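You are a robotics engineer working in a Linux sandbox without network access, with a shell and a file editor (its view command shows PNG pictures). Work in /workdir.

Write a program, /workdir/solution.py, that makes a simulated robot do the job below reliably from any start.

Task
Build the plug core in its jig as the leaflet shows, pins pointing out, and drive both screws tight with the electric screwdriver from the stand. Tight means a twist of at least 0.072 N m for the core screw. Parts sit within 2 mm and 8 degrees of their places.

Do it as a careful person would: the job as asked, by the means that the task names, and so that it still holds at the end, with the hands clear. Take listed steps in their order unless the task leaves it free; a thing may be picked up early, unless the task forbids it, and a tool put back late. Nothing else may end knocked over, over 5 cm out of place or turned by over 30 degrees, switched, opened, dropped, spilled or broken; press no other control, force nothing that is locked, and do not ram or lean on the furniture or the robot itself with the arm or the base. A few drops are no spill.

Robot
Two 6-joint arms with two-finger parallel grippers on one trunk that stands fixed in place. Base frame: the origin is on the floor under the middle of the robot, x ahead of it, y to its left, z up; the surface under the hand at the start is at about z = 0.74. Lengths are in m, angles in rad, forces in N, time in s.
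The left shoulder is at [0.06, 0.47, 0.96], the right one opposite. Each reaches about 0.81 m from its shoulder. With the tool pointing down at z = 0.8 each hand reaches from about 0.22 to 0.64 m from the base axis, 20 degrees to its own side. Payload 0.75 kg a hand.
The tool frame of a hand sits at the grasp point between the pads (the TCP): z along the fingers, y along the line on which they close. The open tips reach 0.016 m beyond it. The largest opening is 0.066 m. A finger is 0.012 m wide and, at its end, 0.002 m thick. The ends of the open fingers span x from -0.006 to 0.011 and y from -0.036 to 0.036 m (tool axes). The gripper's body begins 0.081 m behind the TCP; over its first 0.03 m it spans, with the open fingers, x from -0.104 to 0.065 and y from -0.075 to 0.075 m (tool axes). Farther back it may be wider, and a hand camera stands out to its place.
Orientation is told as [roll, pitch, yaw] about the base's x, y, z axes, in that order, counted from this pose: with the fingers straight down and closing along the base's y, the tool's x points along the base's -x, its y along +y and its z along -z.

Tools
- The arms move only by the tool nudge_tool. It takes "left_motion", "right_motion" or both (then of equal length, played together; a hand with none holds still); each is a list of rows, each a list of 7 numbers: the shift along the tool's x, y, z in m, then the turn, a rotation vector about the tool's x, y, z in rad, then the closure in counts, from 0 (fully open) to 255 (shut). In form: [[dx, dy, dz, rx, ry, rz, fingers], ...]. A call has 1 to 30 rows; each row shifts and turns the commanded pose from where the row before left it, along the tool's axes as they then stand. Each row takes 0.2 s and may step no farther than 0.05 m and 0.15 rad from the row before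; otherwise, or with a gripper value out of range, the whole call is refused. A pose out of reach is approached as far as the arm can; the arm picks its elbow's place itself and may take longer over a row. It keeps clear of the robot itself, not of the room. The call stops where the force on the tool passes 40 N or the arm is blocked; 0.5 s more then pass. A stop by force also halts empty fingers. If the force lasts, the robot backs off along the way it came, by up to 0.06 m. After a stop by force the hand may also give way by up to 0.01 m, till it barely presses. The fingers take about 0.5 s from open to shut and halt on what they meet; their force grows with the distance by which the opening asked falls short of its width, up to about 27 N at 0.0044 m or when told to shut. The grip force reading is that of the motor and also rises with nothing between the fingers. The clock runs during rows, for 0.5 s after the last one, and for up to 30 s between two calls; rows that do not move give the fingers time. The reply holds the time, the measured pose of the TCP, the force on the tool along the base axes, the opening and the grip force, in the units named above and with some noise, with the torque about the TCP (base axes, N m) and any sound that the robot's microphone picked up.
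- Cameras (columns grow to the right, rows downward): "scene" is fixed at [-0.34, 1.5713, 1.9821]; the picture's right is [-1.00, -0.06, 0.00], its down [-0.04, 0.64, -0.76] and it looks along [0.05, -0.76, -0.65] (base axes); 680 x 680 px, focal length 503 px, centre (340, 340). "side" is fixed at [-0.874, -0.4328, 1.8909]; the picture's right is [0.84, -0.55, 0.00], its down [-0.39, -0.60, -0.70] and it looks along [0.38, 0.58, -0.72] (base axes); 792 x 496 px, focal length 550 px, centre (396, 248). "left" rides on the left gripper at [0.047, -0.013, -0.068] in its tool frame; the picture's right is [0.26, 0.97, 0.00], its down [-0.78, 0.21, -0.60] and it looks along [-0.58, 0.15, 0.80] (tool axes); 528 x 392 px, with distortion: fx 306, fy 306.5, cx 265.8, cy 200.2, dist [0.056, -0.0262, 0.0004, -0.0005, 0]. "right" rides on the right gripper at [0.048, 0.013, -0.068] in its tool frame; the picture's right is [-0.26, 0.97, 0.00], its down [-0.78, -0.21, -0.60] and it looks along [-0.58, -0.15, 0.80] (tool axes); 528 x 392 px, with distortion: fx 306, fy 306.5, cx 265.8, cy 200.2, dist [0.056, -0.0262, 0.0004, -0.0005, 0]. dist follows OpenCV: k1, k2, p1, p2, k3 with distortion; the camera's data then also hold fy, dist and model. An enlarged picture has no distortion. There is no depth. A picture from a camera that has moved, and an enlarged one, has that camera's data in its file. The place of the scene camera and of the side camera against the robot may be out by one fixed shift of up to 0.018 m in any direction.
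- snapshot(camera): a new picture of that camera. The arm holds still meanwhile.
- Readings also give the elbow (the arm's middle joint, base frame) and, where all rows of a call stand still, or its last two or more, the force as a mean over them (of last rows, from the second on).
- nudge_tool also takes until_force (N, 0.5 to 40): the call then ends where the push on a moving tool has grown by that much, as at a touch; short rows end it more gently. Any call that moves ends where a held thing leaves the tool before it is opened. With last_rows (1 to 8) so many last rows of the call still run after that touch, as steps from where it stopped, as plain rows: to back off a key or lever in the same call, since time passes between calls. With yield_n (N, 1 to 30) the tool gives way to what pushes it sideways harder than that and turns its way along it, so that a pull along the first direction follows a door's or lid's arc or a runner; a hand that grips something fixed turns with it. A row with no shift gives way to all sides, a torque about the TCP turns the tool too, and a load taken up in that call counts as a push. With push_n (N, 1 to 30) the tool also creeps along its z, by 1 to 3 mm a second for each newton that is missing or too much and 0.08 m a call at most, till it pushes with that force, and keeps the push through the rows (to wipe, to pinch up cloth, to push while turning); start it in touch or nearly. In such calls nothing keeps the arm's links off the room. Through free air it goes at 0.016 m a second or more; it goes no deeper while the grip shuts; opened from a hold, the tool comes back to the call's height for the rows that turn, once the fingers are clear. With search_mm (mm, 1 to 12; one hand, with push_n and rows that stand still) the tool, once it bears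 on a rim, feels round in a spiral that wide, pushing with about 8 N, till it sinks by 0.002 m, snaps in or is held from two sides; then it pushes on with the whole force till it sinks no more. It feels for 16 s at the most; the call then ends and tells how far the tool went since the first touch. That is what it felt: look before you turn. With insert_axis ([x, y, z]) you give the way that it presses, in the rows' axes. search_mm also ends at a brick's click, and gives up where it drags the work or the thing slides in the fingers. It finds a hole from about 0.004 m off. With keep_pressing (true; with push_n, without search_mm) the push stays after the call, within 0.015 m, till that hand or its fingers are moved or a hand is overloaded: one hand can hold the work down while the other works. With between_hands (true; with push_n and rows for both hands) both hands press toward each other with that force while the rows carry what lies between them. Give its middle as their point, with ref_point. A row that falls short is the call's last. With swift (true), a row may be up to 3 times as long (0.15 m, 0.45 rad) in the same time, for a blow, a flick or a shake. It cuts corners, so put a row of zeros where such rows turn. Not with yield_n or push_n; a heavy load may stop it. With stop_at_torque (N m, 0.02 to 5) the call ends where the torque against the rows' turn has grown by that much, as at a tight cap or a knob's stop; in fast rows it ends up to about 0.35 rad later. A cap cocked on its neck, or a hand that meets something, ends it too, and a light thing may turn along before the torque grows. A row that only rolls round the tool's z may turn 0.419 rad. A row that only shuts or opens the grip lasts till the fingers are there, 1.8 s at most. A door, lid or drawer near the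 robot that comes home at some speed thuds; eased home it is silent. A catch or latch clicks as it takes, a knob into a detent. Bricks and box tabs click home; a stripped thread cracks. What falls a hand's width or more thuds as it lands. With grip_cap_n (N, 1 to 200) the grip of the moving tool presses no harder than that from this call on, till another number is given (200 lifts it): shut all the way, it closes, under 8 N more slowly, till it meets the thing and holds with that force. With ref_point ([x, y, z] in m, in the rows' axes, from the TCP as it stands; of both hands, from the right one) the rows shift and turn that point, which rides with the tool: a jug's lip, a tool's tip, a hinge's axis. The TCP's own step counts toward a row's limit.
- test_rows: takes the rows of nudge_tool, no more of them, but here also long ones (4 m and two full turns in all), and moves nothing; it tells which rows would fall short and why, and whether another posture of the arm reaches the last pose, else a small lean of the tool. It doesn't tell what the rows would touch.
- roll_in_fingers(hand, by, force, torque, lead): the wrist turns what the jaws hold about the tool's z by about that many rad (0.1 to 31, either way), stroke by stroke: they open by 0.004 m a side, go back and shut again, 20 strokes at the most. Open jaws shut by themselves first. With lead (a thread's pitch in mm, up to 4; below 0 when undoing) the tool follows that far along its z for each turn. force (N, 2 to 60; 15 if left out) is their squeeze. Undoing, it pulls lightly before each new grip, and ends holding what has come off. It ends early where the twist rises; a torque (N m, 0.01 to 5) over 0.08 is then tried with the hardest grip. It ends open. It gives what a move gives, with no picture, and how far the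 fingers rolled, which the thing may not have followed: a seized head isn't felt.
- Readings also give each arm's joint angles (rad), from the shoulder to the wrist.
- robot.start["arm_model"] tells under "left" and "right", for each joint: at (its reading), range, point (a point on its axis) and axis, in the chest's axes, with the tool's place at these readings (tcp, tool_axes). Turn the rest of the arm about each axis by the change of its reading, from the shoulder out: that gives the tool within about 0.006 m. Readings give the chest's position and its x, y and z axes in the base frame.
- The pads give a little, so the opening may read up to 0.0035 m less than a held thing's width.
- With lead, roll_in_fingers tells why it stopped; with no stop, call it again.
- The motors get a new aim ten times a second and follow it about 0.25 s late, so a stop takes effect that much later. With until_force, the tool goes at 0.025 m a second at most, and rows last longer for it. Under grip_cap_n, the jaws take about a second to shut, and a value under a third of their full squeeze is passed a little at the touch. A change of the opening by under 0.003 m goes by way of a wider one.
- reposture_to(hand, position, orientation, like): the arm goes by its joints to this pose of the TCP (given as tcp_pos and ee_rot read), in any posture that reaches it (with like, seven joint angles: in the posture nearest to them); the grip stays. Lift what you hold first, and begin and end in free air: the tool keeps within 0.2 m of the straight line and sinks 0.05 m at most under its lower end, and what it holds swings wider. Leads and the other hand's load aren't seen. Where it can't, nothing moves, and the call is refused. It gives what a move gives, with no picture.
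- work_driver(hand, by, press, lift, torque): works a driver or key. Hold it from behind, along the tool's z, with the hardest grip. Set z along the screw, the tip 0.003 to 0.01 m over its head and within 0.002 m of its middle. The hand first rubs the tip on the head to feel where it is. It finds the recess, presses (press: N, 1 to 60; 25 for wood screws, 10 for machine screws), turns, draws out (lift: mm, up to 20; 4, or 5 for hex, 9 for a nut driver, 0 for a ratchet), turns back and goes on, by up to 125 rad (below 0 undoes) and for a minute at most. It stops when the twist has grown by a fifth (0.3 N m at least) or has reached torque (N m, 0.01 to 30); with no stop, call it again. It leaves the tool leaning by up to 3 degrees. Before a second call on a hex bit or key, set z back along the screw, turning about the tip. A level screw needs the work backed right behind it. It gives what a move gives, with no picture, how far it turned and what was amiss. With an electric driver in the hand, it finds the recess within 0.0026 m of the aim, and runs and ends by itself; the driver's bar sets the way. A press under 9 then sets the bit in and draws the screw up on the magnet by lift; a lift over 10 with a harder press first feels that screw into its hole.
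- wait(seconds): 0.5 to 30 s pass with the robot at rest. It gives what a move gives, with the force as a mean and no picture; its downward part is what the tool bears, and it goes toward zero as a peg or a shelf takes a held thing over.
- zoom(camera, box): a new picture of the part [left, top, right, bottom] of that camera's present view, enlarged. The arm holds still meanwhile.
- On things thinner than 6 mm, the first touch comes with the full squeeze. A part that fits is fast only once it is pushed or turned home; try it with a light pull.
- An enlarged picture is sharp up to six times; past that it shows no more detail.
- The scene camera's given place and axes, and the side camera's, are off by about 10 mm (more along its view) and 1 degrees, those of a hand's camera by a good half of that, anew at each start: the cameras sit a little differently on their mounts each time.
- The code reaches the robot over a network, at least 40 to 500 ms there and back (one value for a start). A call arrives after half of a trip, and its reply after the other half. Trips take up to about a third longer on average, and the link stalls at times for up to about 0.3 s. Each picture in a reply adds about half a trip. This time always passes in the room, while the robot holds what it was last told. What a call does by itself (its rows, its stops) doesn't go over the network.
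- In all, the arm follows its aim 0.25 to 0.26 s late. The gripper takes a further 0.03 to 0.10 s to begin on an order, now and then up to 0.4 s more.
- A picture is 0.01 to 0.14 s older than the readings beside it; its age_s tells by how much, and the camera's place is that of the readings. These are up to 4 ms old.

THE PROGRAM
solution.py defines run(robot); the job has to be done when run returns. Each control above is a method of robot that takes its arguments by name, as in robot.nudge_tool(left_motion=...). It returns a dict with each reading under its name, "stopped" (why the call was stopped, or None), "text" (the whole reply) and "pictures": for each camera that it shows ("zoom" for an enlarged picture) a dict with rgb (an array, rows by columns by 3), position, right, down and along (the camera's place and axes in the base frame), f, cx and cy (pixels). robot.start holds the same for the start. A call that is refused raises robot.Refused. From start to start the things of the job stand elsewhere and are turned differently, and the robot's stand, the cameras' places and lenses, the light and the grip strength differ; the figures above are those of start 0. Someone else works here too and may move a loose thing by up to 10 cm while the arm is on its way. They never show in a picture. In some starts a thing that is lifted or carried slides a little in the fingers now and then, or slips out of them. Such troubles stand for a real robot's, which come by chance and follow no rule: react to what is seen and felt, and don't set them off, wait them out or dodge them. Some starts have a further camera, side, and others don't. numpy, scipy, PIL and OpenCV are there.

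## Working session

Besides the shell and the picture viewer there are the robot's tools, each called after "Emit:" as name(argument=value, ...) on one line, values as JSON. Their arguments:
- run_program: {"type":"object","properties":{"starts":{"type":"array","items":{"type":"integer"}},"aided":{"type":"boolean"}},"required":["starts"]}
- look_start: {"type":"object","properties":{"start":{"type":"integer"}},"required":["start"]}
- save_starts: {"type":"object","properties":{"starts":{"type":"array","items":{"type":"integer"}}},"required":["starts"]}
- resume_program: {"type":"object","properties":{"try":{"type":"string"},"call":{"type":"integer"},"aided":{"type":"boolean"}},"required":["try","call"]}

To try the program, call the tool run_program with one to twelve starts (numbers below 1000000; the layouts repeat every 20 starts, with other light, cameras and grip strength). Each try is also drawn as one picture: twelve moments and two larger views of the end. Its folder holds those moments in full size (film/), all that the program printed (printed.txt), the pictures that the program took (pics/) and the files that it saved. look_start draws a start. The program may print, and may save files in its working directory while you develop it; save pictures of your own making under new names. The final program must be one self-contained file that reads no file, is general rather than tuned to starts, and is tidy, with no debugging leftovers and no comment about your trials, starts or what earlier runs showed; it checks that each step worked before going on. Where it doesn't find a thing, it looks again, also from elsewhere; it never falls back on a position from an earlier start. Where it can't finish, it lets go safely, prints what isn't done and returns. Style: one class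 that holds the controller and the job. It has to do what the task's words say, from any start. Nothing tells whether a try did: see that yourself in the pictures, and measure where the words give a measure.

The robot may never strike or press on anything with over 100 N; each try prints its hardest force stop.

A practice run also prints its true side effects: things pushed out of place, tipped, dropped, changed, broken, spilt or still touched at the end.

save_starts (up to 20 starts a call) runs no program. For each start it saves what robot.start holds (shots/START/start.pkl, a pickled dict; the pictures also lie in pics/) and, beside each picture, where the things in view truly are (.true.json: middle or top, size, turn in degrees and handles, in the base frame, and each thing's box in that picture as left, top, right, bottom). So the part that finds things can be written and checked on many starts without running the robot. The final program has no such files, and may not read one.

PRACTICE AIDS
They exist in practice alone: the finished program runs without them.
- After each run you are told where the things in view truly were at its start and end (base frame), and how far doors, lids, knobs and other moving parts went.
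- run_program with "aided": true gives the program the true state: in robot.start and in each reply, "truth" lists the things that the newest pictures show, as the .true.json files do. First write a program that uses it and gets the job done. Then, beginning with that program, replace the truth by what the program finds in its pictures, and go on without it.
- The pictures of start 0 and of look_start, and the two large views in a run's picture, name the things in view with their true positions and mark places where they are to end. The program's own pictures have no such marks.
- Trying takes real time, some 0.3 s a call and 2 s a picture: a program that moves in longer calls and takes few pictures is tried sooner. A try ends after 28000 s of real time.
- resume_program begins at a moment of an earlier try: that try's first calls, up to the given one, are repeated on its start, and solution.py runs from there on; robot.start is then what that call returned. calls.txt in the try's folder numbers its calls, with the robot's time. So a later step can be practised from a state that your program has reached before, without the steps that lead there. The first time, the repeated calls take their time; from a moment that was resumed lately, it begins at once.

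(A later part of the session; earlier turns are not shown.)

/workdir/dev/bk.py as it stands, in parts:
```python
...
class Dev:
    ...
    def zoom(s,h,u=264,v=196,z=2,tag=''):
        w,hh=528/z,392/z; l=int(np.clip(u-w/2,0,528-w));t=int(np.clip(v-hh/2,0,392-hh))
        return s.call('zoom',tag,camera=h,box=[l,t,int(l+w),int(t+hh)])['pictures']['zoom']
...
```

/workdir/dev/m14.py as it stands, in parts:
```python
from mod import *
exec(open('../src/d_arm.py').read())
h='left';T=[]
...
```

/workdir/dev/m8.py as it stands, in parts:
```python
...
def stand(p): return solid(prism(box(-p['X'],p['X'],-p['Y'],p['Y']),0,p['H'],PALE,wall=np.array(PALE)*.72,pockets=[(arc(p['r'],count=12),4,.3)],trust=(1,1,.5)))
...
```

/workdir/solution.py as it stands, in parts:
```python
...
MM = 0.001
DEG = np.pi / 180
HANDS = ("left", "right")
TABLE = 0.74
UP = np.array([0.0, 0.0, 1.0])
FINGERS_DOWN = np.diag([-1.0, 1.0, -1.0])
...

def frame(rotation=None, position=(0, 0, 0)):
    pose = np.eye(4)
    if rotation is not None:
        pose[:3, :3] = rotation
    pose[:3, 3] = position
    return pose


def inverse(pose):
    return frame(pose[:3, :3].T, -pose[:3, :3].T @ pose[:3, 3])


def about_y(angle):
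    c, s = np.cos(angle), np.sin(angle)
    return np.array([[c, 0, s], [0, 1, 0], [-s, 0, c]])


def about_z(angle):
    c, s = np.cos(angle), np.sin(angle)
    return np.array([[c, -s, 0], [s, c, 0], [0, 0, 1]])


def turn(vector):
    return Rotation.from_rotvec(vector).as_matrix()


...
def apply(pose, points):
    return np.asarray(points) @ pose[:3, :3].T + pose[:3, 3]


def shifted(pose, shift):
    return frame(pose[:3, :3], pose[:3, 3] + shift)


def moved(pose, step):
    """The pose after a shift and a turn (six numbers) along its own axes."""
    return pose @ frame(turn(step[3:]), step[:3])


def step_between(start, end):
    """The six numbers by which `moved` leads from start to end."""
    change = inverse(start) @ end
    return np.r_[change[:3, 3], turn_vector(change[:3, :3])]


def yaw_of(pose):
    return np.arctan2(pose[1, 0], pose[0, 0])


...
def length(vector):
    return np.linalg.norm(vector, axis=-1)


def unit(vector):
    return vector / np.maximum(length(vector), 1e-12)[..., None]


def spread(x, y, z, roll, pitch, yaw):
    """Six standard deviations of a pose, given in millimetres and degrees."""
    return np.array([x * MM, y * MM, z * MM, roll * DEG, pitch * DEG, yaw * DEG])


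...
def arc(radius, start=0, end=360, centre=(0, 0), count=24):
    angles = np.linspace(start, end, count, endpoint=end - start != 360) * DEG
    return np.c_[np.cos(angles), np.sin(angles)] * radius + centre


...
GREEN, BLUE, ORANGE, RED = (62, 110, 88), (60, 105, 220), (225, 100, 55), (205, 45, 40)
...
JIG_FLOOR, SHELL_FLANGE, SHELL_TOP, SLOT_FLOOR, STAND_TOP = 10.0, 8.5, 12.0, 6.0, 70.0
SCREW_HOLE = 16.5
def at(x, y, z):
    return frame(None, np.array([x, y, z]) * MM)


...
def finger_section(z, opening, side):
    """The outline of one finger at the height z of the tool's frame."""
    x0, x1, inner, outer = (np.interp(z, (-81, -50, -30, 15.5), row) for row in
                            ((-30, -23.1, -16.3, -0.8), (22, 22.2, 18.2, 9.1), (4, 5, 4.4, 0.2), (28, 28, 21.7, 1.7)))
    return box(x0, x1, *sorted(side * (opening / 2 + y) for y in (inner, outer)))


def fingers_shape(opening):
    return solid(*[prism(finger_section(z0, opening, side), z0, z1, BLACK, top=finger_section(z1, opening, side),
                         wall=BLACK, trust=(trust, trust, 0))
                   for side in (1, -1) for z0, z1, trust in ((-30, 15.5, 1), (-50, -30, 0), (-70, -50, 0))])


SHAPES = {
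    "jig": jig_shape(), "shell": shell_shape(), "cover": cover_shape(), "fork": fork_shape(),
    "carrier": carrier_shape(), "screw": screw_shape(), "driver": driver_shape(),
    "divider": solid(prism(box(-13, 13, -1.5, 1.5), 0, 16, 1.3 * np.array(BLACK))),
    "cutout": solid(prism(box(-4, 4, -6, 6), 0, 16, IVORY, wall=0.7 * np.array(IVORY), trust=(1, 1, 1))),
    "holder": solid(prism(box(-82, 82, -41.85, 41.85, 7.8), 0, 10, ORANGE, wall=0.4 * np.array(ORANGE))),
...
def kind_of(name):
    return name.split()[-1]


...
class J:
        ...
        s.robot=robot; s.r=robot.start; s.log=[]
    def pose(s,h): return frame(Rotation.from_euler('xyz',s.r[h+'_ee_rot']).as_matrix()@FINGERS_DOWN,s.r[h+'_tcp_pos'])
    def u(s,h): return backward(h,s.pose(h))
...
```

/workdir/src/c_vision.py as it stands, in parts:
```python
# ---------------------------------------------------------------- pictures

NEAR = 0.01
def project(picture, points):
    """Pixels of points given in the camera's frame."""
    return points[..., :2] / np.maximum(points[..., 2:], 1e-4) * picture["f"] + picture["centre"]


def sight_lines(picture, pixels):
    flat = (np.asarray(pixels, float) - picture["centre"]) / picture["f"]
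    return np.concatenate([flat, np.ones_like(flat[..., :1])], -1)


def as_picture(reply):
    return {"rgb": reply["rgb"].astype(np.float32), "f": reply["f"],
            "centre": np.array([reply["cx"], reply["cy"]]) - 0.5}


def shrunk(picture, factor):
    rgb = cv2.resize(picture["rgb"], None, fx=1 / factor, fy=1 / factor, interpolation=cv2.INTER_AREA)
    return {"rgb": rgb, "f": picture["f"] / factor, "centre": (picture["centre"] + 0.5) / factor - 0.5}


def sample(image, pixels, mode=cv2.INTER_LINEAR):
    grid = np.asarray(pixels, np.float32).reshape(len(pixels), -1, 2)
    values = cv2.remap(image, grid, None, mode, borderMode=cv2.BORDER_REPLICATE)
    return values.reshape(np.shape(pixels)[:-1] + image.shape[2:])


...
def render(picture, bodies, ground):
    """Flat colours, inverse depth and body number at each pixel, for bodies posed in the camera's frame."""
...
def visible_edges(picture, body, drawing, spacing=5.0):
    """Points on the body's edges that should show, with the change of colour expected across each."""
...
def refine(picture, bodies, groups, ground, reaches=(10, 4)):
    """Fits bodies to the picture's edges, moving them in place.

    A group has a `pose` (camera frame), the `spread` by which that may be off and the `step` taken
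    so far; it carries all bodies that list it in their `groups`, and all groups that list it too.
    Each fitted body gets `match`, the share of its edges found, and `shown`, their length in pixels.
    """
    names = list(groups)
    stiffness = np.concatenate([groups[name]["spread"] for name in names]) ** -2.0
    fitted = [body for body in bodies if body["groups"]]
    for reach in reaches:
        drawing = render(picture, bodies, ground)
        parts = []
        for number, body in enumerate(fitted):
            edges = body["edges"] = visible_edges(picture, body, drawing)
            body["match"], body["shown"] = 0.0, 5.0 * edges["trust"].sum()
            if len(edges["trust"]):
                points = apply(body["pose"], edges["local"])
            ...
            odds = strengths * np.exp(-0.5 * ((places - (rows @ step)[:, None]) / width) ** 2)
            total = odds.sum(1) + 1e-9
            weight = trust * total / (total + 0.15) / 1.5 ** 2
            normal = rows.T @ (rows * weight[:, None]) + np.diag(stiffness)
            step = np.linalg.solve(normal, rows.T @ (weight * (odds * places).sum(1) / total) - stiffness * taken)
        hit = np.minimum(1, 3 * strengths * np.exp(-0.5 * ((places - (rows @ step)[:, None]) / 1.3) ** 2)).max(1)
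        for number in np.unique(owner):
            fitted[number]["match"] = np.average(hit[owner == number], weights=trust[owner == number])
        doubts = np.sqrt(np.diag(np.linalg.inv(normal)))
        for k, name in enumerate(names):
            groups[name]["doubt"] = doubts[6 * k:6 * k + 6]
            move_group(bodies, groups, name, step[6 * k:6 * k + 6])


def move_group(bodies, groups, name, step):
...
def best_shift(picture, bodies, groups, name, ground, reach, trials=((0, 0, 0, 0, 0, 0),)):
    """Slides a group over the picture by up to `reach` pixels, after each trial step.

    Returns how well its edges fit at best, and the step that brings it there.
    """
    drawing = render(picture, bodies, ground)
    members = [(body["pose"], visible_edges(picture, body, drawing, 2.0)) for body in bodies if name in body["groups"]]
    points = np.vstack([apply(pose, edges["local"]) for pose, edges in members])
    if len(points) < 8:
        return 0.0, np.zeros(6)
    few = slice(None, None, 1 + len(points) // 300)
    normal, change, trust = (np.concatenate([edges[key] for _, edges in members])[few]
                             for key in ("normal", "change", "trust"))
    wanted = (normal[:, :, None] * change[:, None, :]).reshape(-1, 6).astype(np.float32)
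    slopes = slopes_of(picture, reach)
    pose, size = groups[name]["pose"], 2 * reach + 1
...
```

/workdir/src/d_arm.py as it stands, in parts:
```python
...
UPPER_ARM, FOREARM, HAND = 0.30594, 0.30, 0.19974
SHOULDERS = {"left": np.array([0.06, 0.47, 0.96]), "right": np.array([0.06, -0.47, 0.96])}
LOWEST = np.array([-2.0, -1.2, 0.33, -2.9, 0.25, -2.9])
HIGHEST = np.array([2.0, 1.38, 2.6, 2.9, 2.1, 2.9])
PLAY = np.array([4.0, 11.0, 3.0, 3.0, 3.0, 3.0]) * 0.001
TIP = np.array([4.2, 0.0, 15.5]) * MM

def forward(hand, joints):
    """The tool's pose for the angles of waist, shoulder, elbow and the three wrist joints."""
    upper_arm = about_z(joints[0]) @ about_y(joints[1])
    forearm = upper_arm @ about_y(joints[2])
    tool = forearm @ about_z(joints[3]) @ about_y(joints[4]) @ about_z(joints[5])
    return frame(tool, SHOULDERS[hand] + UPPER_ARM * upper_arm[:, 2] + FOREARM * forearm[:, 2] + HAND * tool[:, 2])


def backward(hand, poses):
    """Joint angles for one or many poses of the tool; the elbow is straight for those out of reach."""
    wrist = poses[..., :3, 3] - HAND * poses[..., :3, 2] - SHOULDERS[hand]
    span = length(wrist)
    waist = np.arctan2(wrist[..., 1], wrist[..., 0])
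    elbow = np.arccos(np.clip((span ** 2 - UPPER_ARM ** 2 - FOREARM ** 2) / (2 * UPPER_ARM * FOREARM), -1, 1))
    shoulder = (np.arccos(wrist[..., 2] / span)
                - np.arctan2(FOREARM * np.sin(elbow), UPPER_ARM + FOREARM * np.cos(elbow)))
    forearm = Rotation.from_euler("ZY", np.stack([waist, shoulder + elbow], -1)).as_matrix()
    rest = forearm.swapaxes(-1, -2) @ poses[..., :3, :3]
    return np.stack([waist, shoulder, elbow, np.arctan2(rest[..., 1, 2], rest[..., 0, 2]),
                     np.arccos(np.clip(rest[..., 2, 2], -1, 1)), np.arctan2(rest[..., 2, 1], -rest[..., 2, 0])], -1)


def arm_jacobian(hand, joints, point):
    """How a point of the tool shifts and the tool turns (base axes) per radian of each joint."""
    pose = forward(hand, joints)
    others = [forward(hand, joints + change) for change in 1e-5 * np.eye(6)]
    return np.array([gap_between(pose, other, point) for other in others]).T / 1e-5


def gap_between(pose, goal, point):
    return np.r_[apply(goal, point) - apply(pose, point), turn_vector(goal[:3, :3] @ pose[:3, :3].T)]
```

View /workdir/v/m.png

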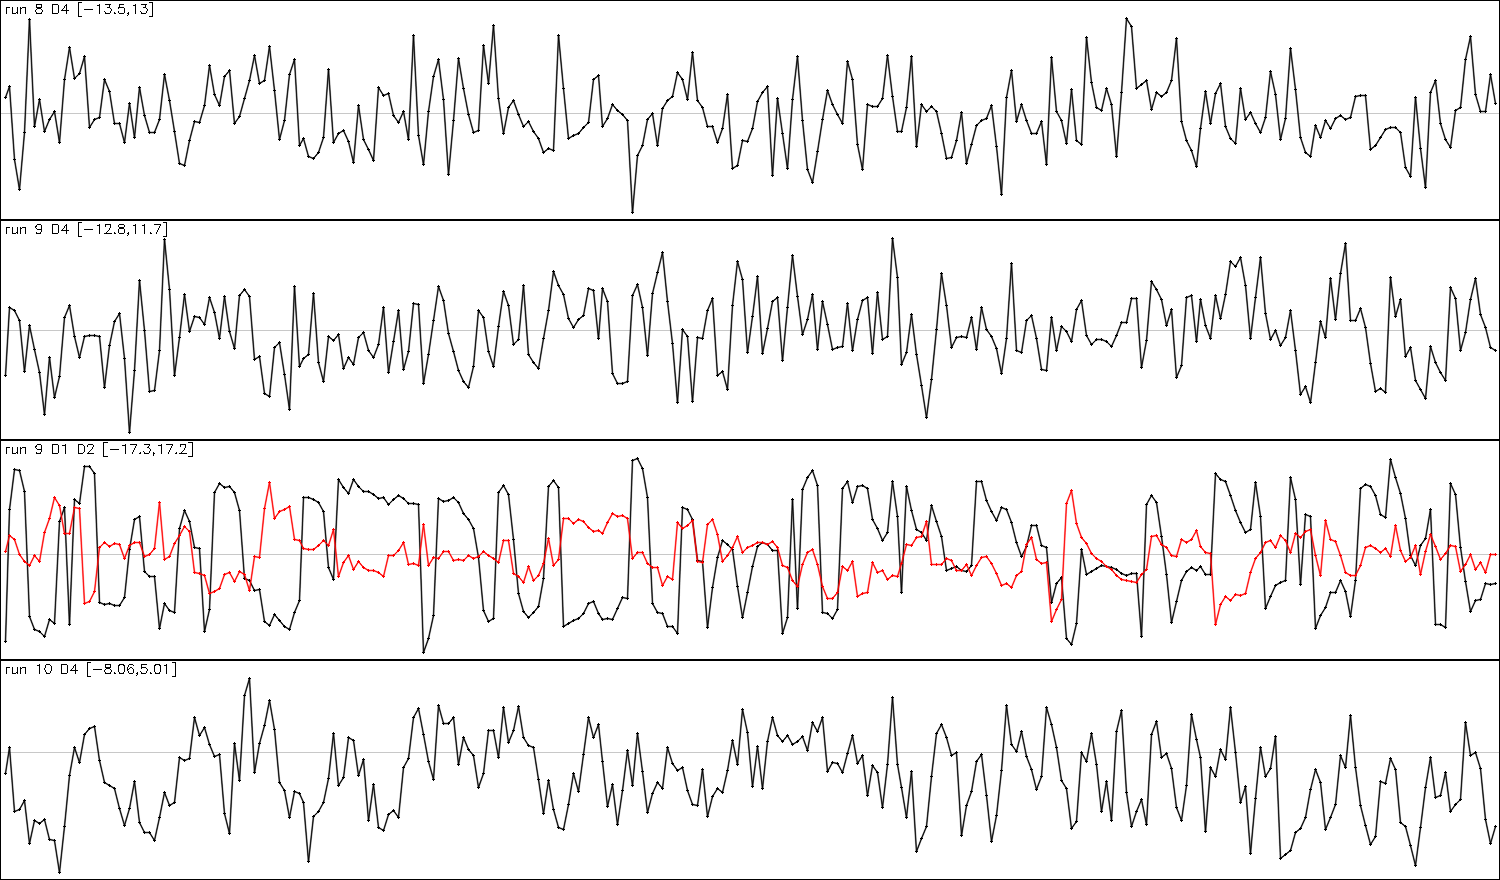

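```bash
cd /workdir && python - <<'E'
s=open('src/c_vision.py').read()
s=s.replace('''    fitted = [body for body in bodies if body["groups"]]''','''    fitted = [body for body in bodies if body.get("fitted", body["groups"])]''')
s=s.replace('''        doubts = np.sqrt(np.diag(np.linalg.inv(normal)))
''','''        covariance = np.linalg.inv(normal)
''').replace('''groups[name]["doubt"] = doubts[6 * k:6 * k + 6]''','''groups[name]["doubt"] = covariance[6 * k:6 * k + 6, 6 * k:6 * k + 6]''')
s=s.replace('''    members = [(body["pose"], visible_edges(picture, body, drawing, 2.0)) for body in bodies if name in body["groups"]]''','''    members = [(body["pose"], visible_edges(picture, body, drawing, 2.0))
               for body in bodies if name in body["groups"] and body.get("fitted", True)]''')
s=s.rstrip('\n')+'''


def copies(bodies, groups):
    return [dict(body) for body in bodies], {name: dict(group) for name, group in groups.items()}


def evidence(bodies):
    """The length of edges found, less a penalty for those missed, in pixels."""
    return sum(body["shown"] * (body["match"] - 0.5) for body in bodies if body["fitted"])


def track(picture, bodies, groups):
    """The bodies and groups fitted to the picture; a group that fits badly is sought farther off."""
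    def settled(scene):
        refine(shrunk(picture, 2), *scene, GREEN, (8, 4))
        refine(picture, *scene, GREEN, (5, 3))
        return scene

    best = settled(copies(bodies, groups))
    small = shrunk(picture, 3)
    for number, name in enumerate(groups):
        if all(body["match"] > 0.85 for body in best[0] if body["name"] == name):
            continue
        scene = copies(*best) if number else copies(bodies, groups)
        move_group(*scene, name, -scene[1][name]["step"])
        doubt, distance = groups[name]["spread"], length(groups[name]["pose"][:3, 3])
        reach = int(np.clip(3 * doubt[:3].max() / distance * small["f"], 3, 60))
        trials = np.outer((0, -1, 1), doubt * (np.arange(6) == 3 + doubt[3:].argmax()))
        move_group(*scene, name, best_shift(small, *scene, name, GREEN, reach, trials)[1])
        best = max(best, settled(scene), key=lambda fit: evidence(fit[0]))
    return best


def colour_masks(picture):
    """Where the picture shows each colour of the job, judged against the green of the table."""
    def shades(rgb):
        return cv2.split(cv2.cvtColor(rgb, cv2.COLOR_RGB2HSV))

    rgb = cv2.GaussianBlur(picture["rgb"], (0, 0), 0.7)
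    hue, depth, value = shades(rgb)
    table = (abs(hue - 155) < 35) & (depth > 0.2) & (value > 45)
    if table.mean() > 0.03:
        hue, depth, value = shades(rgb * np.float32(GREEN / np.median(rgb[table], 0)))
    return {"green": (abs(hue - 155) < 25) & (depth > 0.22) & (value > 55),
            "blue": (abs(hue - 222) < 22) & (depth > 0.45) & (value > 70),
            "orange": (abs(hue - 15) < 13) & (depth > 0.45) & (value > 110),
            "red": (abs(hue - 180) > 167) & (depth > 0.45) & (value > 90),
            "brass": (abs(hue - 60) < 33) & (depth > 0.3) & (value > 70),
            "pale": (depth < 0.2) & (value > 145),
            "grey": (depth < np.where(abs(hue - 222) < 30, 0.42, 0.2)) & (value < 190),
            "black": (depth < 0.35) & (value < 70)}


def outline_fits(picture, votes, model, poses, reach):
    """Slides the model's outline in each pose over a map of votes; the poses so found, best first."""
    middle = model["points"].mean(0)
    centre = apply(poses[0], middle)
    scale = 24 * centre[2] / picture["f"] / length(model["points"] - middle).max()
    slack = int(reach / centre[2] * picture["f"] * scale) + 1
    corner = project(picture, centre) * scale - 32
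    window = {"rgb": np.zeros((64, 64, 3)), "f": picture["f"] * scale, "centre": picture["centre"] * scale - corner}
    votes = cv2.warpAffine(votes, np.c_[np.eye(2) * scale, slack - corner], (64 + 2 * slack,) * 2)
    fits = []
    for pose in poses:
        outline = render(window, [{"model": model, "pose": pose}], GREEN)[2] + 1
        _, score, _, place = cv2.minMaxLoc(cv2.matchTemplate(votes, outline, cv2.TM_CCORR))
        shift = (np.array(place) - slack) * centre[2] / window["f"]
        fits.append((score / max(outline.sum(), 1), shifted(pose, np.r_[shift, 0])))
    return sorted(fits, key=lambda fit: -fit[0])


'''
open('src/c_vision.py','w').write(s)

s=open('src/d_arm.py').read()
s=s.replace('''LOWEST = np.array([-2.0, -1.2, 0.33, -2.9, 0.25, -2.9])''','''STRAIGHTEST = 0.3
LOWEST = np.array([-2.0, -1.2, STRAIGHTEST + 0.05, -2.9, 0.25, -2.9])''')
s=s.replace('''PLAY = np.array([4.0, 11.0, 3.0, 3.0, 3.0, 3.0]) * 0.001
''','''PLAY = np.array([4.5, 11.0, 4.5, 2.5, 1.0, 3.0]) * 0.001
STIFFNESS = np.array([43.0, 265.0, 227.0, 10.0, 37.0, 10.4])
''')
s=s.replace("the elbow is straight for those out of reach","the arm points at those out of reach")
s=s.replace('''    shoulder = (np.arccos''','''    elbow = np.maximum(elbow, STRAIGHTEST)
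    shoulder = (np.arccos''')
s=s.rstrip('\n')+'''


def sag(hand, joints):
    """By how much the joints rest off their aim under the arm's own weight."""
    weight = np.array([0, 10.5, 8.5, 7.0, 7.0, 7.0])
    return -weight * arm_jacobian(hand, joints, (-0.015, 0, -0.11))[2] / STIFFNESS


def joint_errors(joints, errors):
    """What the joint readings lack: a constant for each, and the bending of shoulder and elbow."""
    forearm = FOREARM * np.sin(joints[..., 1] + joints[..., 2])
    levers = np.stack([UPPER_ARM * np.sin(joints[..., 1]) + forearm, forearm], -1)
    return errors[:6] + levers * errors[6:8] @ np.eye(6)[1:3]


def true_pose(hand, joints, errors):
    return moved(forward(hand, joints + joint_errors(joints, errors)), errors[8:])


def strain(joints):
    """A cost that rises near the ends of the joints' ranges and is infinite beyond them."""
    room = np.minimum(joints - LOWEST, HIGHEST - joints)
    return np.where(room.min(-1) > 0, np.sum(np.clip(1 - room / 0.3, 0, 1) ** 2, -1) * 2, np.inf)


def hand_pose(tip, heading, pitch):
    """The tool with its fingertips at a point; with pitch they lean away from the camera's side."""
    rotation = about_z(heading) @ about_y(-pitch) @ FINGERS_DOWN
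    return frame(rotation, tip - rotation @ TIP)


def raised(pose, height):
    return shifted(pose, height * UP)


def lattice(xs, ys, zs):
    return np.array(list(itertools.product(xs, ys, zs)), float)


def hand_points(opening):
    """Points on the fingertips, the fingers and the rest of the hand, in the tool's frame."""
    def fingers(heights):
        rims = [np.c_[finger_section(z, opening, side), [z] * 4] for z in heights for side in (1, -1)]
        return np.vstack([(rim * k + np.roll(rim, 1, 0) * (3 - k)) / 3 for rim in rims for k in range(3)])

    rail = lattice((-30, -5, 20), np.linspace(-75, 75, 9), (-81, -105))
    bracket = lattice((-104, -85, -65, -45), (-22, 0, 22), (-96, -120))
    camera = lattice((35, 62), (-28, -9, 9, 28), (-62, -95))
    wrist = np.vstack([np.c_[arc(35, count=8), [z] * 8] for z in range(-220, -110, 20)])
    return [points * MM for points in (fingers((15.5, 13, 10.5, 8, 5.5, 3)), fingers(range(-72, 1, 9)),
                                       np.vstack([rail, bracket, camera, wrist]))]


def forearm_points(hand, joints):
    """Points along the underside of the forearm, for many postures."""
    waist, shoulder, forearm = joints[:, :1], joints[:, 1:2], joints[:, 1:2] + joints[:, 2:3]
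    along = np.linspace(0, FOREARM, 12)
    out = UPPER_ARM * np.sin(shoulder) + along * np.sin(forearm)
    up = UPPER_ARM * np.cos(shoulder) + along * np.cos(forearm) - 0.035
    return np.concatenate([np.stack([out * np.cos(waist) - side * np.sin(waist),
                                     out * np.sin(waist) + side * np.cos(waist), up], -1)
                           for side in (-0.03, 0, 0.03)], 1) + SHOULDERS[hand]


# ---------------------------------------------------------------- room to move

def height_maps(bodies):
    """Heights over the bench in cells of a millimetre, widened by 0, 3, 10 and 22 cells."""
    above = frame(np.diag([1.0, -1.0, -1.0]), (0.45, 0, TABLE + 200))
    sheet = {"rgb": np.zeros((1600, 900, 0)), "f": 200 / MM, "centre": np.array([450.0, 800.0])}
    nearness = render(sheet, [dict(body, pose=inverse(above) @ body["pose"]) for body in bodies], GREEN)[1]
    heights = np.maximum(above[2, 3] - 1 / np.maximum(nearness, 1e-3), TABLE).astype(np.float32)
    heights[:, :175] = PLATFORM_TOP
    return [cv2.dilate(heights, np.ones((2 * cells + 1,) * 2, np.uint8)) for cells in (0, 3, 10, 22)]


def height_under(heights, points):
    columns = np.clip(np.rint(points[..., 0] / MM).astype(int), 0, heights.shape[1] - 1)
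    rows = np.clip(np.rint(800 - points[..., 1] / MM).astype(int), 0, heights.shape[0] - 1)
    return heights[rows, columns]


def headroom(heights, poses, points):
    """For each pose, how far the lowest of the points that it carries is above what lies under it."""
    placed = points @ poses[:, :3, :3].swapaxes(1, 2) + poses[:, None, :3, 3]
    return np.min(placed[..., 2] - height_under(heights, placed), 1)


def grips(point, closing, width, cost, pitches, slides=(0,)):
    """Ways to pinch a thing at a point (mm) across the direction `closing` (degrees round its z)."""
    return [(hand_pose(np.array(point) * MM, (closing + side) * DEG, pitch * DEG) @ at(slide, 0, 0), width,
             cost + (pitch / (25 if 0 < pitch < 50 else 40)) ** 2 * (abs(pitch) < 50) + abs(slide) / 4)
            for side in (-90, 90) for pitch in pitches for slide in slides]


def grip_table():
    """For each kind of part the tool's poses in the part's frame, the widths pinched and the costs."""
    upright, any_way = np.arange(-48, 49, 6), np.arange(-180, 180, 15)

    def block(lengthwise, crosswise, crosswise_cost):
        ways = []
        for closing, width, cost in ((0, lengthwise, 0), (90, crosswise, crosswise_cost)):
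            if width:
                ways += grips((0, 0, 10.5), closing, width, cost, upright, (-3, 0, 3))
                ways += grips((0, 0, 12.5), closing, width, cost + 0.6, upright, (-3, 0, 3))
                ways += grips((0, 0, 8), closing, width, cost + 2, any_way, (-3.5, 0, 3.5))
        return ways

    def disc(height, width, closings, cost):
        return [way for closing in closings
                for way in grips((0, 0, height), closing, width, cost * abs(closing - 90), upright)]

    ways = {"fork": block(22, 4, 2), "divider": block(26, 3, 2), "cutout": block(8, 12, -1),
            "carrier": block(0, 17, 0), "shell": disc(4.8, 50, range(70, 111, 5), 0.02),
            "cover": disc(8, 50, range(50, 131, 10), 0.01), "screw": disc(18, 8.6, range(0, 180, 15), 0)}
    return {kind: dict(zip(("pose", "width", "cost"), map(np.array, zip(*rows)))) for kind, rows in ways.items()}


PLATFORM_TOP = 0.84
GRIPS = grip_table()


'''
open('src/d_arm.py','w').write(s)
E
cat > src/e_job.py <<'E'
# ---------------------------------------------------------------- the job

# The leaflet's steps in their order: each part, what it goes into, and where.
SEATS = {
    "shell": ("jig", at(0, 0, JIG_FLOOR)),
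    "first fork": ("shell", at(5.95, 6.78, SLOT_FLOOR)),
    "second fork": ("shell", at(5.95, -6.78, SLOT_FLOOR)),
    "divider": ("shell", at(5.45, 0, SLOT_FLOOR)),
    "cutout": ("shell", at(-14.05, 0, SLOT_FLOOR)),
    "carrier": ("shell", at(26.5, 0, SLOT_FLOOR)),
    "cover": ("shell", at(0, 0, SHELL_FLANGE)),
    "first screw": ("cover", at(0, SCREW_HOLE, 3)),
    "second screw": ("cover", at(0, -SCREW_HOLE, 3)),
}
SEAT_DEPTHS = {"shell": 6, "fork": 6, "divider": 6, "cutout": 6, "carrier": 6, "cover": 3.5, "screw": 13}
POCKETS = {"first fork": (-52, 22), "second fork": (0, 22), "divider": (54, 22), "cutout": (-62, -22),
           "carrier": (-22, -22), "first screw": (32, -22), "second screw": (64, -22)}
COLOURS = {"holder": "orange", "tray": "blue", "stand": "pale", "jig": "pale", "shell": "grey", "cover": "grey",
           "cutout": "pale", "fork": "brass", "divider": "black", "carrier": "black", "screw": "black"}
ALIKE_AFTER = {"fork": 180, "divider": 180, "cutout": 180, "screw": 15, "tray": 180, "holder": 180, "stand": 180}
FIXTURES = ("holder", "tray", "stand", "jig")
NAMES = (*FIXTURES, *SEATS, "driver", "leaflet")

ARM_DOUBT = np.r_[np.array([1.2, 1.2, 1.5, 2.5, 2.5, 2.5]) * DEG, 0.02, 0.02, spread(1.5, 1.5, 1.5, 0.5, 0.5, 0.5)]
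FAR, CLOSE = spread(15, 15, 10, 3, 3, 4), spread(5, 5, 3, 0.7, 0.7, 3)
POCKETED, HELD = spread(1, 1, 0.2, 1, 1, 2), spread(1.5, 1.5, 1.5, 3, 3, 3)
HOVER = 0.035
OPEN = 66.0


class Unfinished(Exception):
    """The job cannot go on."""


class PlugCoreJob:
    def __init__(self, robot):
        self.robot = robot
        self.joints, self.aim, self.mount, self.nominal_mount = {}, {}, {}, {}
        self.bias = {hand: np.zeros(6) for hand in HANDS}
        self.lean = {hand: np.zeros(6) for hand in HANDS}
        self.drift = {hand: np.zeros(3) for hand in HANDS}
        self.closure = {hand: 0 for hand in HANDS}
        self.parked = set()
        self.take(robot.start)
        # One Kalman filter holds the errors of both arms and the places of all free-standing things.
        sizes = [len(ARM_DOUBT)] * 2 + [4] * len(NAMES)
        self.slots = dict(zip(HANDS + NAMES, np.split(np.arange(sum(sizes)), np.cumsum(sizes))))
        self.estimate = np.zeros(sum(sizes))
        self.covariance = np.diag(np.r_[ARM_DOUBT, ARM_DOUBT, np.zeros(4 * len(NAMES))] ** 2)
        self.base, self.local = {}, {}
        self.overviews = []

    # ------------------------------------------------------------ where things are

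    def tool(self, hand):
        return shifted(true_pose(hand, self.joints[hand], self.estimate[self.slots[hand]]), self.drift[hand])

    def camera(self, hand):
        return self.tool(hand) @ self.mount[hand]

    def joints_for(self, hand, poses):
        """The readings at which the tool truly has one or many poses."""
        errors = self.estimate[self.slots[hand]]
        joints = backward(hand, frame(None, -self.drift[hand]) @ poses @ inverse(moved(np.eye(4), errors[8:])))
        return joints - joint_errors(joints - joint_errors(joints, errors), errors)

    def pose_of(self, name, estimate=None):
        if name in HANDS:
            return self.tool(name)
        if self.base[name]:
            return self.pose_of(self.base[name]) @ self.local[name]
        place = (self.estimate if estimate is None else estimate)[self.slots[name]]
        return frame(about_z(place[3]), place[:3]) @ self.local[name]

    def note_standing(self, name, pose, doubt=0.1, height_doubt=0.3 * MM):
        slot = self.slots[name]
        self.base[name], self.local[name] = None, frame(pose[:3, :3])
        self.estimate[slot] = np.r_[pose[:3, 3], 0]
        self.covariance[slot, :] = self.covariance[:, slot] = 0
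        self.covariance[slot, slot] = np.square([doubt, doubt, height_doubt, 10 * doubt])

    def note_carried(self, name, base, pose):
        self.base[name], self.local[name] = base, inverse(self.pose_of(base)) @ pose

    def forget(self, name):
        for other in [other for other, base in self.base.items() if base == name]:
            self.forget(other)
        del self.base[name]

    def learn(self, hand, name, seen, doubt):
        """Corrects the arm's errors and the thing's place by the pose in which the camera saw it."""
        def surprise(estimate):
            camera = true_pose(hand, self.joints[hand], estimate[self.slots[hand]]) @ self.mount[hand]
            return step_between(seen, inverse(camera) @ self.pose_of(name, estimate))

        slot = self.slots[name]
        if name not in ("jig", "stand"):
            self.covariance[slot, slot] += np.square([1 * MM, 1 * MM, 0, 1 * DEG])
        noise = 9 * doubt + np.diag(spread(0.5, 0.5, 0.5, 0.4, 0.4, 0.3) ** 2)
        estimate, slopes = self.estimate, np.zeros((6, len(self.estimate)))
        for _ in range(3):
            gap = surprise(estimate)
            for index in np.r_[self.slots[hand], slot]:
                slopes[:, index] = (surprise(estimate + 1e-5 * (np.arange(len(estimate)) == index)) - gap) / 1e-5
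            gain = self.covariance @ slopes.T @ np.linalg.inv(slopes @ self.covariance @ slopes.T + noise)
            estimate = self.estimate - gain @ (gap + slopes @ (self.estimate - estimate))
        self.estimate, self.covariance = estimate, self.covariance - gain @ slopes @ self.covariance
        self.covariance = (self.covariance + self.covariance.T) / 2
        middle = SHAPES[kind_of(name)]["points"].mean(0)
        self.drift[hand] = np.zeros(3)
        if length(seen[:3, 3]) < 0.25:
            self.drift[hand] = apply(self.pose_of(name), middle) - apply(self.camera(hand) @ seen, middle)

    # ------------------------------------------------------------ moving

    def take(self, reply):
        self.reading = reply
        for hand in HANDS:
            rotation = Rotation.from_euler("xyz", reply[hand + "_ee_rot"]).as_matrix() @ FINGERS_DOWN
            self.joints[hand] = backward(hand, frame(rotation, reply[hand + "_tcp_pos"]))

    def opening(self, hand):
        return self.reading[hand + "_width"] / MM

    def reset_aim(self, hand):
        """Makes the commanded pose known, without moving far."""
        self.aim[hand] = self.joints[hand] - sag(hand, self.joints[hand]) + self.bias[hand]
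        self.lean[hand] = np.zeros(6)
        pose = forward(hand, self.aim[hand])
        angles = Rotation.from_matrix(pose[:3, :3] @ FINGERS_DOWN).as_euler("xyz")
        self.take(self.robot.reposture_to(hand=hand, position=pose[:3, 3].tolist(), orientation=angles.tolist()))

    def send(self, hand, aims, **options):
        """Commands the joints' aims row by row; False if the robot stopped on the way."""
        rows = []
        for aim in aims:
            step = step_between(forward(hand, self.aim[hand]), forward(hand, aim))
            count = 1 + int(max(length(step[:3]) / 0.045, length(step[3:]) / 0.14))
            poses = [forward(hand, joints) for joints in np.linspace(self.aim[hand], aim, count + 1)]
            rows += [step_between(*pair).tolist() + [self.closure[hand]] for pair in zip(poses, poses[1:])]
            self.aim[hand] = aim
        for first in range(0, len(rows), 30):
            self.take(self.robot.nudge_tool(**{hand + "_motion": rows[first:first + 30]}, **options))
            if self.reading["stopped"]:
                self.reset_aim(hand)
                return False
        return True

    def steer(self, hand, route, free=True, push=0.0):
        """Leads the joints along a route, aiming far enough ahead to overcome their friction.

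        In free air, what the joints still lack afterwards is added to later aims.
        """
        here, lean, aims = self.joints[hand], self.lean[hand], []
        for joints in route:
            share = np.clip((joints - here) / (0.0006, 0.001, 0.002, 0.002, 0.002, 0.004), -1, 1)
            here, lean = joints, share * PLAY + (1 - abs(share)) * lean
            aims.append(joints - sag(hand, joints) + self.bias[hand] + lean + push)
        if not self.send(hand, aims):
            return False
        ahead = here + lean - self.joints[hand]
        self.lean[hand] = np.clip(ahead, -PLAY, PLAY)
        if free:
            self.bias[hand] = self.bias[hand] + (ahead - self.lean[hand]) * (0.7, 0.7, 0.6, 0.4, 0.25, 0.4)
        return True

    def approach(self, hand, goal, point=TIP, tolerance=0.7 * MM, tries=6, stride=8 * MM):
        """Brings a point of the tool straight to its goal, correcting by the readings on the way."""
        start = self.tool(hand)
        way = gap_between(start, goal, point)
        count = int(length(way[:3]) / stride) + 1
        for k in range(1, count + tries):
            share = min(k / count, 1)
            rotation = turn(share * way[3:]) @ start[:3, :3]
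            target = frame(rotation, apply(start, point) + share * way[:3] - rotation @ point)
            if not self.steer(hand, [self.joints_toward(hand, target, point)]):
                return False
            gap = gap_between(self.tool(hand), goal, point)
            if k >= count and length(gap[:3] * (1, 1, 0.7)) < tolerance and length(gap[3:]) < 20 * tolerance:
                return True
        return False

    def joints_toward(self, hand, goal, point):
        """Joints that put the point at its goal, sparing the sticky big joints where the wrist can do it."""
        gap = gap_between(self.tool(hand), goal, point)
        if length(gap[:3]) > 4 * MM or length(gap[3:]) > 3 * DEG:
            return self.joints_for(hand, goal)
        weights = 1 / spread(0.2, 0.2, 0.4, 0.6, 0.6, 0.6)
        slopes = arm_jacobian(hand, self.joints[hand], point) * weights[:, None]
        reluctance = np.array([0.006, 0.006, 0.003, 0.02, 0.02, 0.05]) ** -2
        return self.joints[hand] + np.linalg.solve(slopes.T @ slopes + np.diag(reluctance), slopes.T @ (gap * weights))

    def set_fingers(self, hand, opening):
        self.closure[hand] = int(round(255 * (1 - min(opening, OPEN) / OPEN)))
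        self.send(hand, [self.aim[hand]])

    def obstacles(self, *ignored):
        return height_maps([{"model": SHAPES[kind_of(name)], "pose": self.pose_of(name)}
                            for name, base in self.base.items() if name not in ignored and base not in HANDS])

    def clearance(self, hand, poses, opening, maps):
        """For each pose of the tool, the height to spare under hand and forearm."""
        spare = [headroom(heights, poses, points) - margin * MM
                 for heights, points, margin in zip(maps, hand_points(opening), (0.6, 2, 10))]
        forearm = forearm_points(hand, backward(hand, poses))
        return np.min([*spare, np.min(forearm[..., 2] - height_under(maps[-1], forearm), 1)], 0)

    def route_to(self, hand, goal):
        """Joint angles, row by row, that lift the hand over what stands between it and the goal."""
        start, maps = self.tool(hand), self.obstacles()
        errors = self.estimate[self.slots[hand]]
        load = [apply(self.local[name], SHAPES[kind_of(name)]["points"][::4])
                for name, base in self.base.items() if base == hand]
        best = (-np.inf, None)
        for rise, pull in sorted(itertools.product((0, 0.03, 0.06, 0.1, 0.15, 0.21, 0.28), (0, 0.05, 0.11)), key=sum):
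            level = min(start[2, 3], goal[2, 3]) + rise
            up, down = (self.joints_for(hand, np.array([raised(pose, share * max(level - pose[2, 3], 0))
                                                        for share in (0, 0.33, 0.67, 1)])) for pose in (start, goal))
            middle = forward(hand, (up[-1] + down[-1]) / 2)
            middle = backward(hand, shifted(middle, pull * unit((SHOULDERS[hand] - middle[:3, 3]) * (1, 0.3, 0))))
            corners = np.vstack([up, np.r_[middle[:3], (up[-1, 3:] + down[-1, 3:]) / 2], down[::-1]])
            corners[1:-1] = np.clip(corners[1:-1], LOWEST - 0.1, HIGHEST + 0.03)
            effort = np.r_[0, np.cumsum(length(np.diff(corners, axis=0) / (0.07, 0.07, 0.12, 0.14, 0.14, 0.14)))]
            eased = np.sin(np.linspace(0, np.pi / 2, int(1.3 * effort[-1]) + 4)[1:]) ** 2 * effort[-1]
            route, probes = (np.stack([np.interp(marks, effort, column) for column in corners.T], 1)
                             for marks in (eased, np.arange(0, effort[-1] + 0.2, 0.2)))
            poses = np.array([shifted(true_pose(hand, joints, errors), self.drift[hand]) for joints in probes])
            tight, wide = (np.min([self.clearance(hand, poses, self.opening(hand), maps[k:])]
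                                  + [headroom(maps[2 * k], poses, points) for points in load], 0) for k in (0, 1))
            from_ends = np.min([length(poses[:, :3, 3] - end[:3, 3]) + 0.1 * length(poses[:, :3, 0] - end[:3, 0])
                                for end in (start, goal)], 0)
            score = (10 * np.minimum(tight - min(tight[0], 0), 0).min()
                     + np.minimum(wide - 0.012, 0)[from_ends > 0.03].sum() / 100)
            best = max(best, (score, route), key=lambda option: option[0])
            if score == 0:
                break
        return best[1]

    def travel(self, hand, goal):
        other = HANDS[hand == "left"]
        if other not in self.parked and other not in self.base.values():
            self.park(other)
        self.parked.discard(hand)
        route = self.route_to(hand, goal)
        return self.steer(hand, [*route, route[-1]])

    def park(self, hand):
        self.steer(hand, self.route_to(hand, hand_pose((0.3, SHOULDERS[hand][1] * 1.12, 1.03), 0, 0)))
        self.parked.add(hand)

    # ------------------------------------------------------------ looking

    def picture(self, hand, centre=None, radius=0.0):
        """A picture of the hand's camera, enlarged to a ball round `centre` if that is given."""
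        lens = self.robot.start["pictures"][hand]
        size = full = np.array(lens["rgb"].shape[1::-1])
        corner = np.zeros(2)
        if centre is not None:
            point = apply(inverse(self.camera(hand)), centre)
            size = full * np.clip(2 * radius / max(point[2], NEAR) * lens["f"] / full[1], 1 / 6, 1)
            corner = np.clip(project(as_picture(lens), point) - size / 2, 0, full - size)
        shot = self.robot.zoom(camera=hand, box=np.r_[corner, corner + size].astype(int).tolist())["pictures"]["zoom"]
        axes = Rotation.from_matrix(np.c_[shot["right"], shot["down"], shot["along"]]).as_matrix()
        camera = frame(axes, shot["position"])
        self.nominal_mount.setdefault(hand, inverse(forward(hand, self.joints[hand])) @ camera)
        self.joints[hand] = backward(hand, camera @ inverse(self.nominal_mount[hand]))
        return as_picture(shot)

    def scene(self, hand, doubts):
        """Bodies and groups as the camera should see them; the first thing doubted carries all that stand."""
        to_camera = inverse(self.camera(hand))
        bodies = [{"name": "fingers", "model": fingers_shape(self.opening(hand)), "pose": inverse(self.mount[hand]),
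                   "groups": [], "fitted": False}]
        groups, anchor = dict.fromkeys(doubts), list(doubts)[:1]
        for name, base in self.base.items():
            pose = to_camera @ self.pose_of(name)
            carriers = anchor * (base not in HANDS) + [name] * (name in doubts)
            bodies.append({"name": name, "model": SHAPES[kind_of(name)], "pose": pose, "groups": carriers,
                           "fitted": name in doubts, "match": 0.0, "shown": 0.0})
            if name in doubts:
                groups[name] = {"pose": pose, "spread": doubts[name], "step": np.zeros(6), "groups": carriers}
        return bodies, groups

    def study(self, hand, picture, doubts):
        """Fits the doubted things to a picture and notes their poses; returns the names of those seen.

        The first must be a free-standing thing: it is the mark by which the arm's readings are corrected.
        """
        bodies, groups = track(picture, *self.scene(hand, doubts))
        seen = {body["name"]: body["pose"] for body in bodies
                if body["fitted"] and body["match"] > 0.55 and body["shown"] > 60}
        anchor, *others = doubts
        if anchor not in seen:
            return set()
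        self.learn(hand, anchor, seen[anchor], groups[anchor]["doubt"])
        for name in seen.keys() & others:
            if self.base[name]:
                self.note_carried(name, self.base[name], self.camera(hand) @ seen[name])
        return set(seen)

    def find_mount(self, hand):
        """Finds how the camera sits on the hand from the outline of its fingers."""
        fits = []
        for opening in (40, OPEN):
            self.set_fingers(hand, opening)
            picture = self.picture(hand)
            pose = inverse(self.nominal_mount[hand])
            fingers = {"name": "fingers", "model": fingers_shape(self.opening(hand)), "pose": pose,
                       "groups": ["fingers"], "fitted": True}
            groups = {"fingers": {"pose": pose, "spread": spread(6, 6, 6, 0.4, 0.4, 0.4), "step": np.zeros(6)}}
            trials = [np.r_[pose[2, :3] * depth * MM, 0, 0, 0] for depth in range(-12, 13, 3)]
            step = best_shift(shrunk(picture, 3), [fingers], groups, "fingers", GREEN, 25, trials)[1]
            move_group([fingers], groups, "fingers", step)
            fits += [body for body in track(picture, [fingers], groups)[0] if body["match"] > 0.55]
        if fits:
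            steps = [step_between(pose, body["pose"]) for body in fits]
            self.mount[hand] = inverse(moved(pose, np.mean(steps, 0)))
        return bool(fits)

    def scan(self, hand, names):
        """Looks over the hand's whole view for those of the things whose places are unknown."""
        wide = self.picture(hand)
        masks = colour_masks(wide)
        self.overviews.append((hand, self.joints[hand], wide, masks))
        for name in FIXTURES:
            if name in self.base and self.share_in_view(hand, wide, name) > 0.7:
                self.study(hand, wide, {name: FAR})
        for name in names:
            for votes, point in self.patches(hand, wide, masks, name) if name not in self.base else ():
                if self.recognise(hand, wide, votes, point, name):
                    break

    def share_in_view(self, hand, picture, name):
        bodies, _ = self.scene(hand, {})
        body = next(body for body in bodies if body["name"] == name)
        pixels = project(picture, apply(body["pose"], body["model"]["points"]))
        free = sample(render(picture, bodies[:1], GREEN)[2], pixels, cv2.INTER_NEAREST) < 0
        return np.mean(free & np.all((pixels > 0) & (pixels < picture["rgb"].shape[1::-1]), 1))

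    def patches(self, hand, picture, masks, name):
        """Patches of the thing's colour and size that nothing known explains: votes for it, and its place."""
        kind, camera = kind_of(name), self.camera(hand)
        bodies, _ = self.scene(hand, {})
        alike = [body for body in bodies[1:] if COLOURS.get(kind_of(body["name"])) in (None, COLOURS[kind])]
        hidden = cv2.dilate(render(picture, bodies[:1] + alike, GREEN)[2], np.ones((7, 7))) >= 0
        votes = np.float32(np.where(masks[COLOURS[kind]], 1, -1) * ~hidden)
        mark, height = (masks["red"], 0.108) if kind == "stand" else (masks[COLOURS[kind]], 0.01)
        size = 0.02 if kind == "stand" else np.ptp(SHAPES[kind]["points"], axis=0).max()
        found = []
        for outline in cv2.findContours(np.uint8(mark & ~hidden), cv2.RETR_LIST, cv2.CHAIN_APPROX_NONE)[0]:
            middle, sides, _ = cv2.minAreaRect(outline)
            sight = camera[:3, :3] @ sight_lines(picture, middle)
            depth = (TABLE + height - camera[2, 3]) / min(sight[2], -1e-3)
            point, ratio = camera[:3, 3] + depth * sight, (max(sides) + 1) * depth / picture["f"] / size
            if (cv2.contourArea(outline, True) < -6 and 0.4 < ratio < 1.7
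                    and 0.16 < point[0] < 0.72 and abs(point[1]) < 0.52):
                found.append((abs(np.log(ratio)), point))
        return [(votes, point) for _, point in sorted(found, key=lambda patch: patch[0])[:3]]

    def recognise(self, hand, wide, votes, point, name):
        """Tries the thing in every attitude on a patch of its colour, and notes it if it fits."""
        kind, camera = kind_of(name), self.camera(hand)
        size = np.ptp(SHAPES[kind]["points"], axis=0).max()
        floor = TABLE if name in FIXTURES else self.floor_at(point)
        options = []
        for rival in ("shell", "cover") if kind in ("shell", "cover") else (kind,):
            for rest in resting_poses(rival):
                yaws = np.arange(0, 360 if rest[2, 2] < 0.9 else ALIKE_AFTER.get(rival, 360), 6 if size > 0.1 else 15)
                poses = [frame(about_z((yaw - 180) * DEG), (*point[:2], floor)) @ rest for yaw in yaws]
                fits = outline_fits(wide, votes, SHAPES[rival], inverse(camera) @ np.array(poses), 0.35 * size)
                options += [(rival, rest, pose) for score, pose in fits[:8] if score > 0.3]
        if not options:
            return False
        close = self.picture(hand, apply(camera @ options[0][2], SHAPES[kind]["points"].mean(0)), 0.8 * size + 0.01)
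        fits = []
        for rival, rest, pose in options:
            bodies, _ = self.scene(hand, {})
            bodies = bodies[:1] + [body for body in bodies if body["name"] == "tray" and floor > TABLE]
            bodies.append({"name": name, "model": SHAPES[rival], "pose": pose, "groups": [name], "fitted": True})
            if kind == "stand":
                bodies.insert(1, dict(bodies[-1], name="driver", model=SHAPES["driver"], fitted=False))
            groups = {name: {"pose": pose, "spread": spread(15, 15, 10, 3, 3, 10), "step": np.zeros(6)}}
            refine(shrunk(close, 3), bodies, groups, GREEN, (8, 5, 3))
            fits.append((evidence(bodies), rival, rest, bodies, groups))
        fits = [(rival, rest, *track(close, bodies, groups))
                for _, rival, rest, bodies, groups in sorted(fits, key=lambda fit: -fit[0])[:3]]
        rival, rest, bodies, groups = max(fits, key=lambda fit: evidence(fit[2]))
        body = bodies[-1]
        if rival != kind or body["match"] < 0.65 or body["shown"] < 1.3 * size / body["pose"][2, 3] * close["f"]:
            return False
        on_floor = camera @ body["pose"] @ inverse(rest)
        pose = frame(about_z(yaw_of(on_floor)), (*on_floor[:2, 3], floor)) @ rest
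        self.note_standing(name, pose, height_doubt=(0.5 if name in FIXTURES else 3) * MM)
        self.learn(hand, name, body["pose"], groups[name]["doubt"])
        if kind == "stand":
            self.base["driver"], self.local["driver"] = "stand", at(0, 0, 6)
        return True

    def floor_at(self, point):
        """The height on which a loose thing would lie there."""
        floors = [TABLE + height * MM for name, half, height in
                  (("tray", (105, 55), 4), ("holder", (82, 42), 10), ("jig", (62, 46), JIG_FLOOR))
                  if name in self.base and np.all(abs(apply(inverse(self.pose_of(name)), point)[:2]) / MM < half)]
        return max(floors, default=TABLE)

    def find_leaflet(self):
        """Finds the leaflet's easel as a long straight border between green table and white paper."""
        cell = 0.005
        ground = lattice(np.arange(0, 1.1, cell), np.arange(-0.8, 0.8, cell), [TABLE]).reshape(220, 320, 3)
        green = pale = np.zeros(ground.shape[:2], bool)
        for hand, joints, picture, masks in self.overviews:
            camera = true_pose(hand, joints, self.estimate[self.slots[hand]]) @ self.mount[hand]
            pixels = np.float32(project(picture, apply(inverse(camera), ground)))
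            green = green | (cv2.remap(np.uint8(masks["green"]), pixels, None, cv2.INTER_NEAREST) > 0)
            pale = pale | (cv2.remap(np.uint8(masks["pale"]), pixels, None, cv2.INTER_NEAREST) > 0)
        votes = np.float32(np.where(green, -1, pale))
        offsets = lattice(np.arange(-55, 56), np.arange(-55, 56), [0]).reshape(111, 111, 3) * cell
        fits = []
        for yaw in np.arange(-135, -44, 1.5) * DEG:
            along, back, _ = np.moveaxis(offsets @ about_z(yaw), -1, 0)
            stencil = np.where((abs(along) < 0.21) & (back > 0), 1, -1) * (abs(along) < 0.25) * (abs(back) < 0.03)
            scores = cv2.filter2D(votes, -1, np.float32(stencil / abs(stencil).sum())) * (ground[..., 0] < 0.75)
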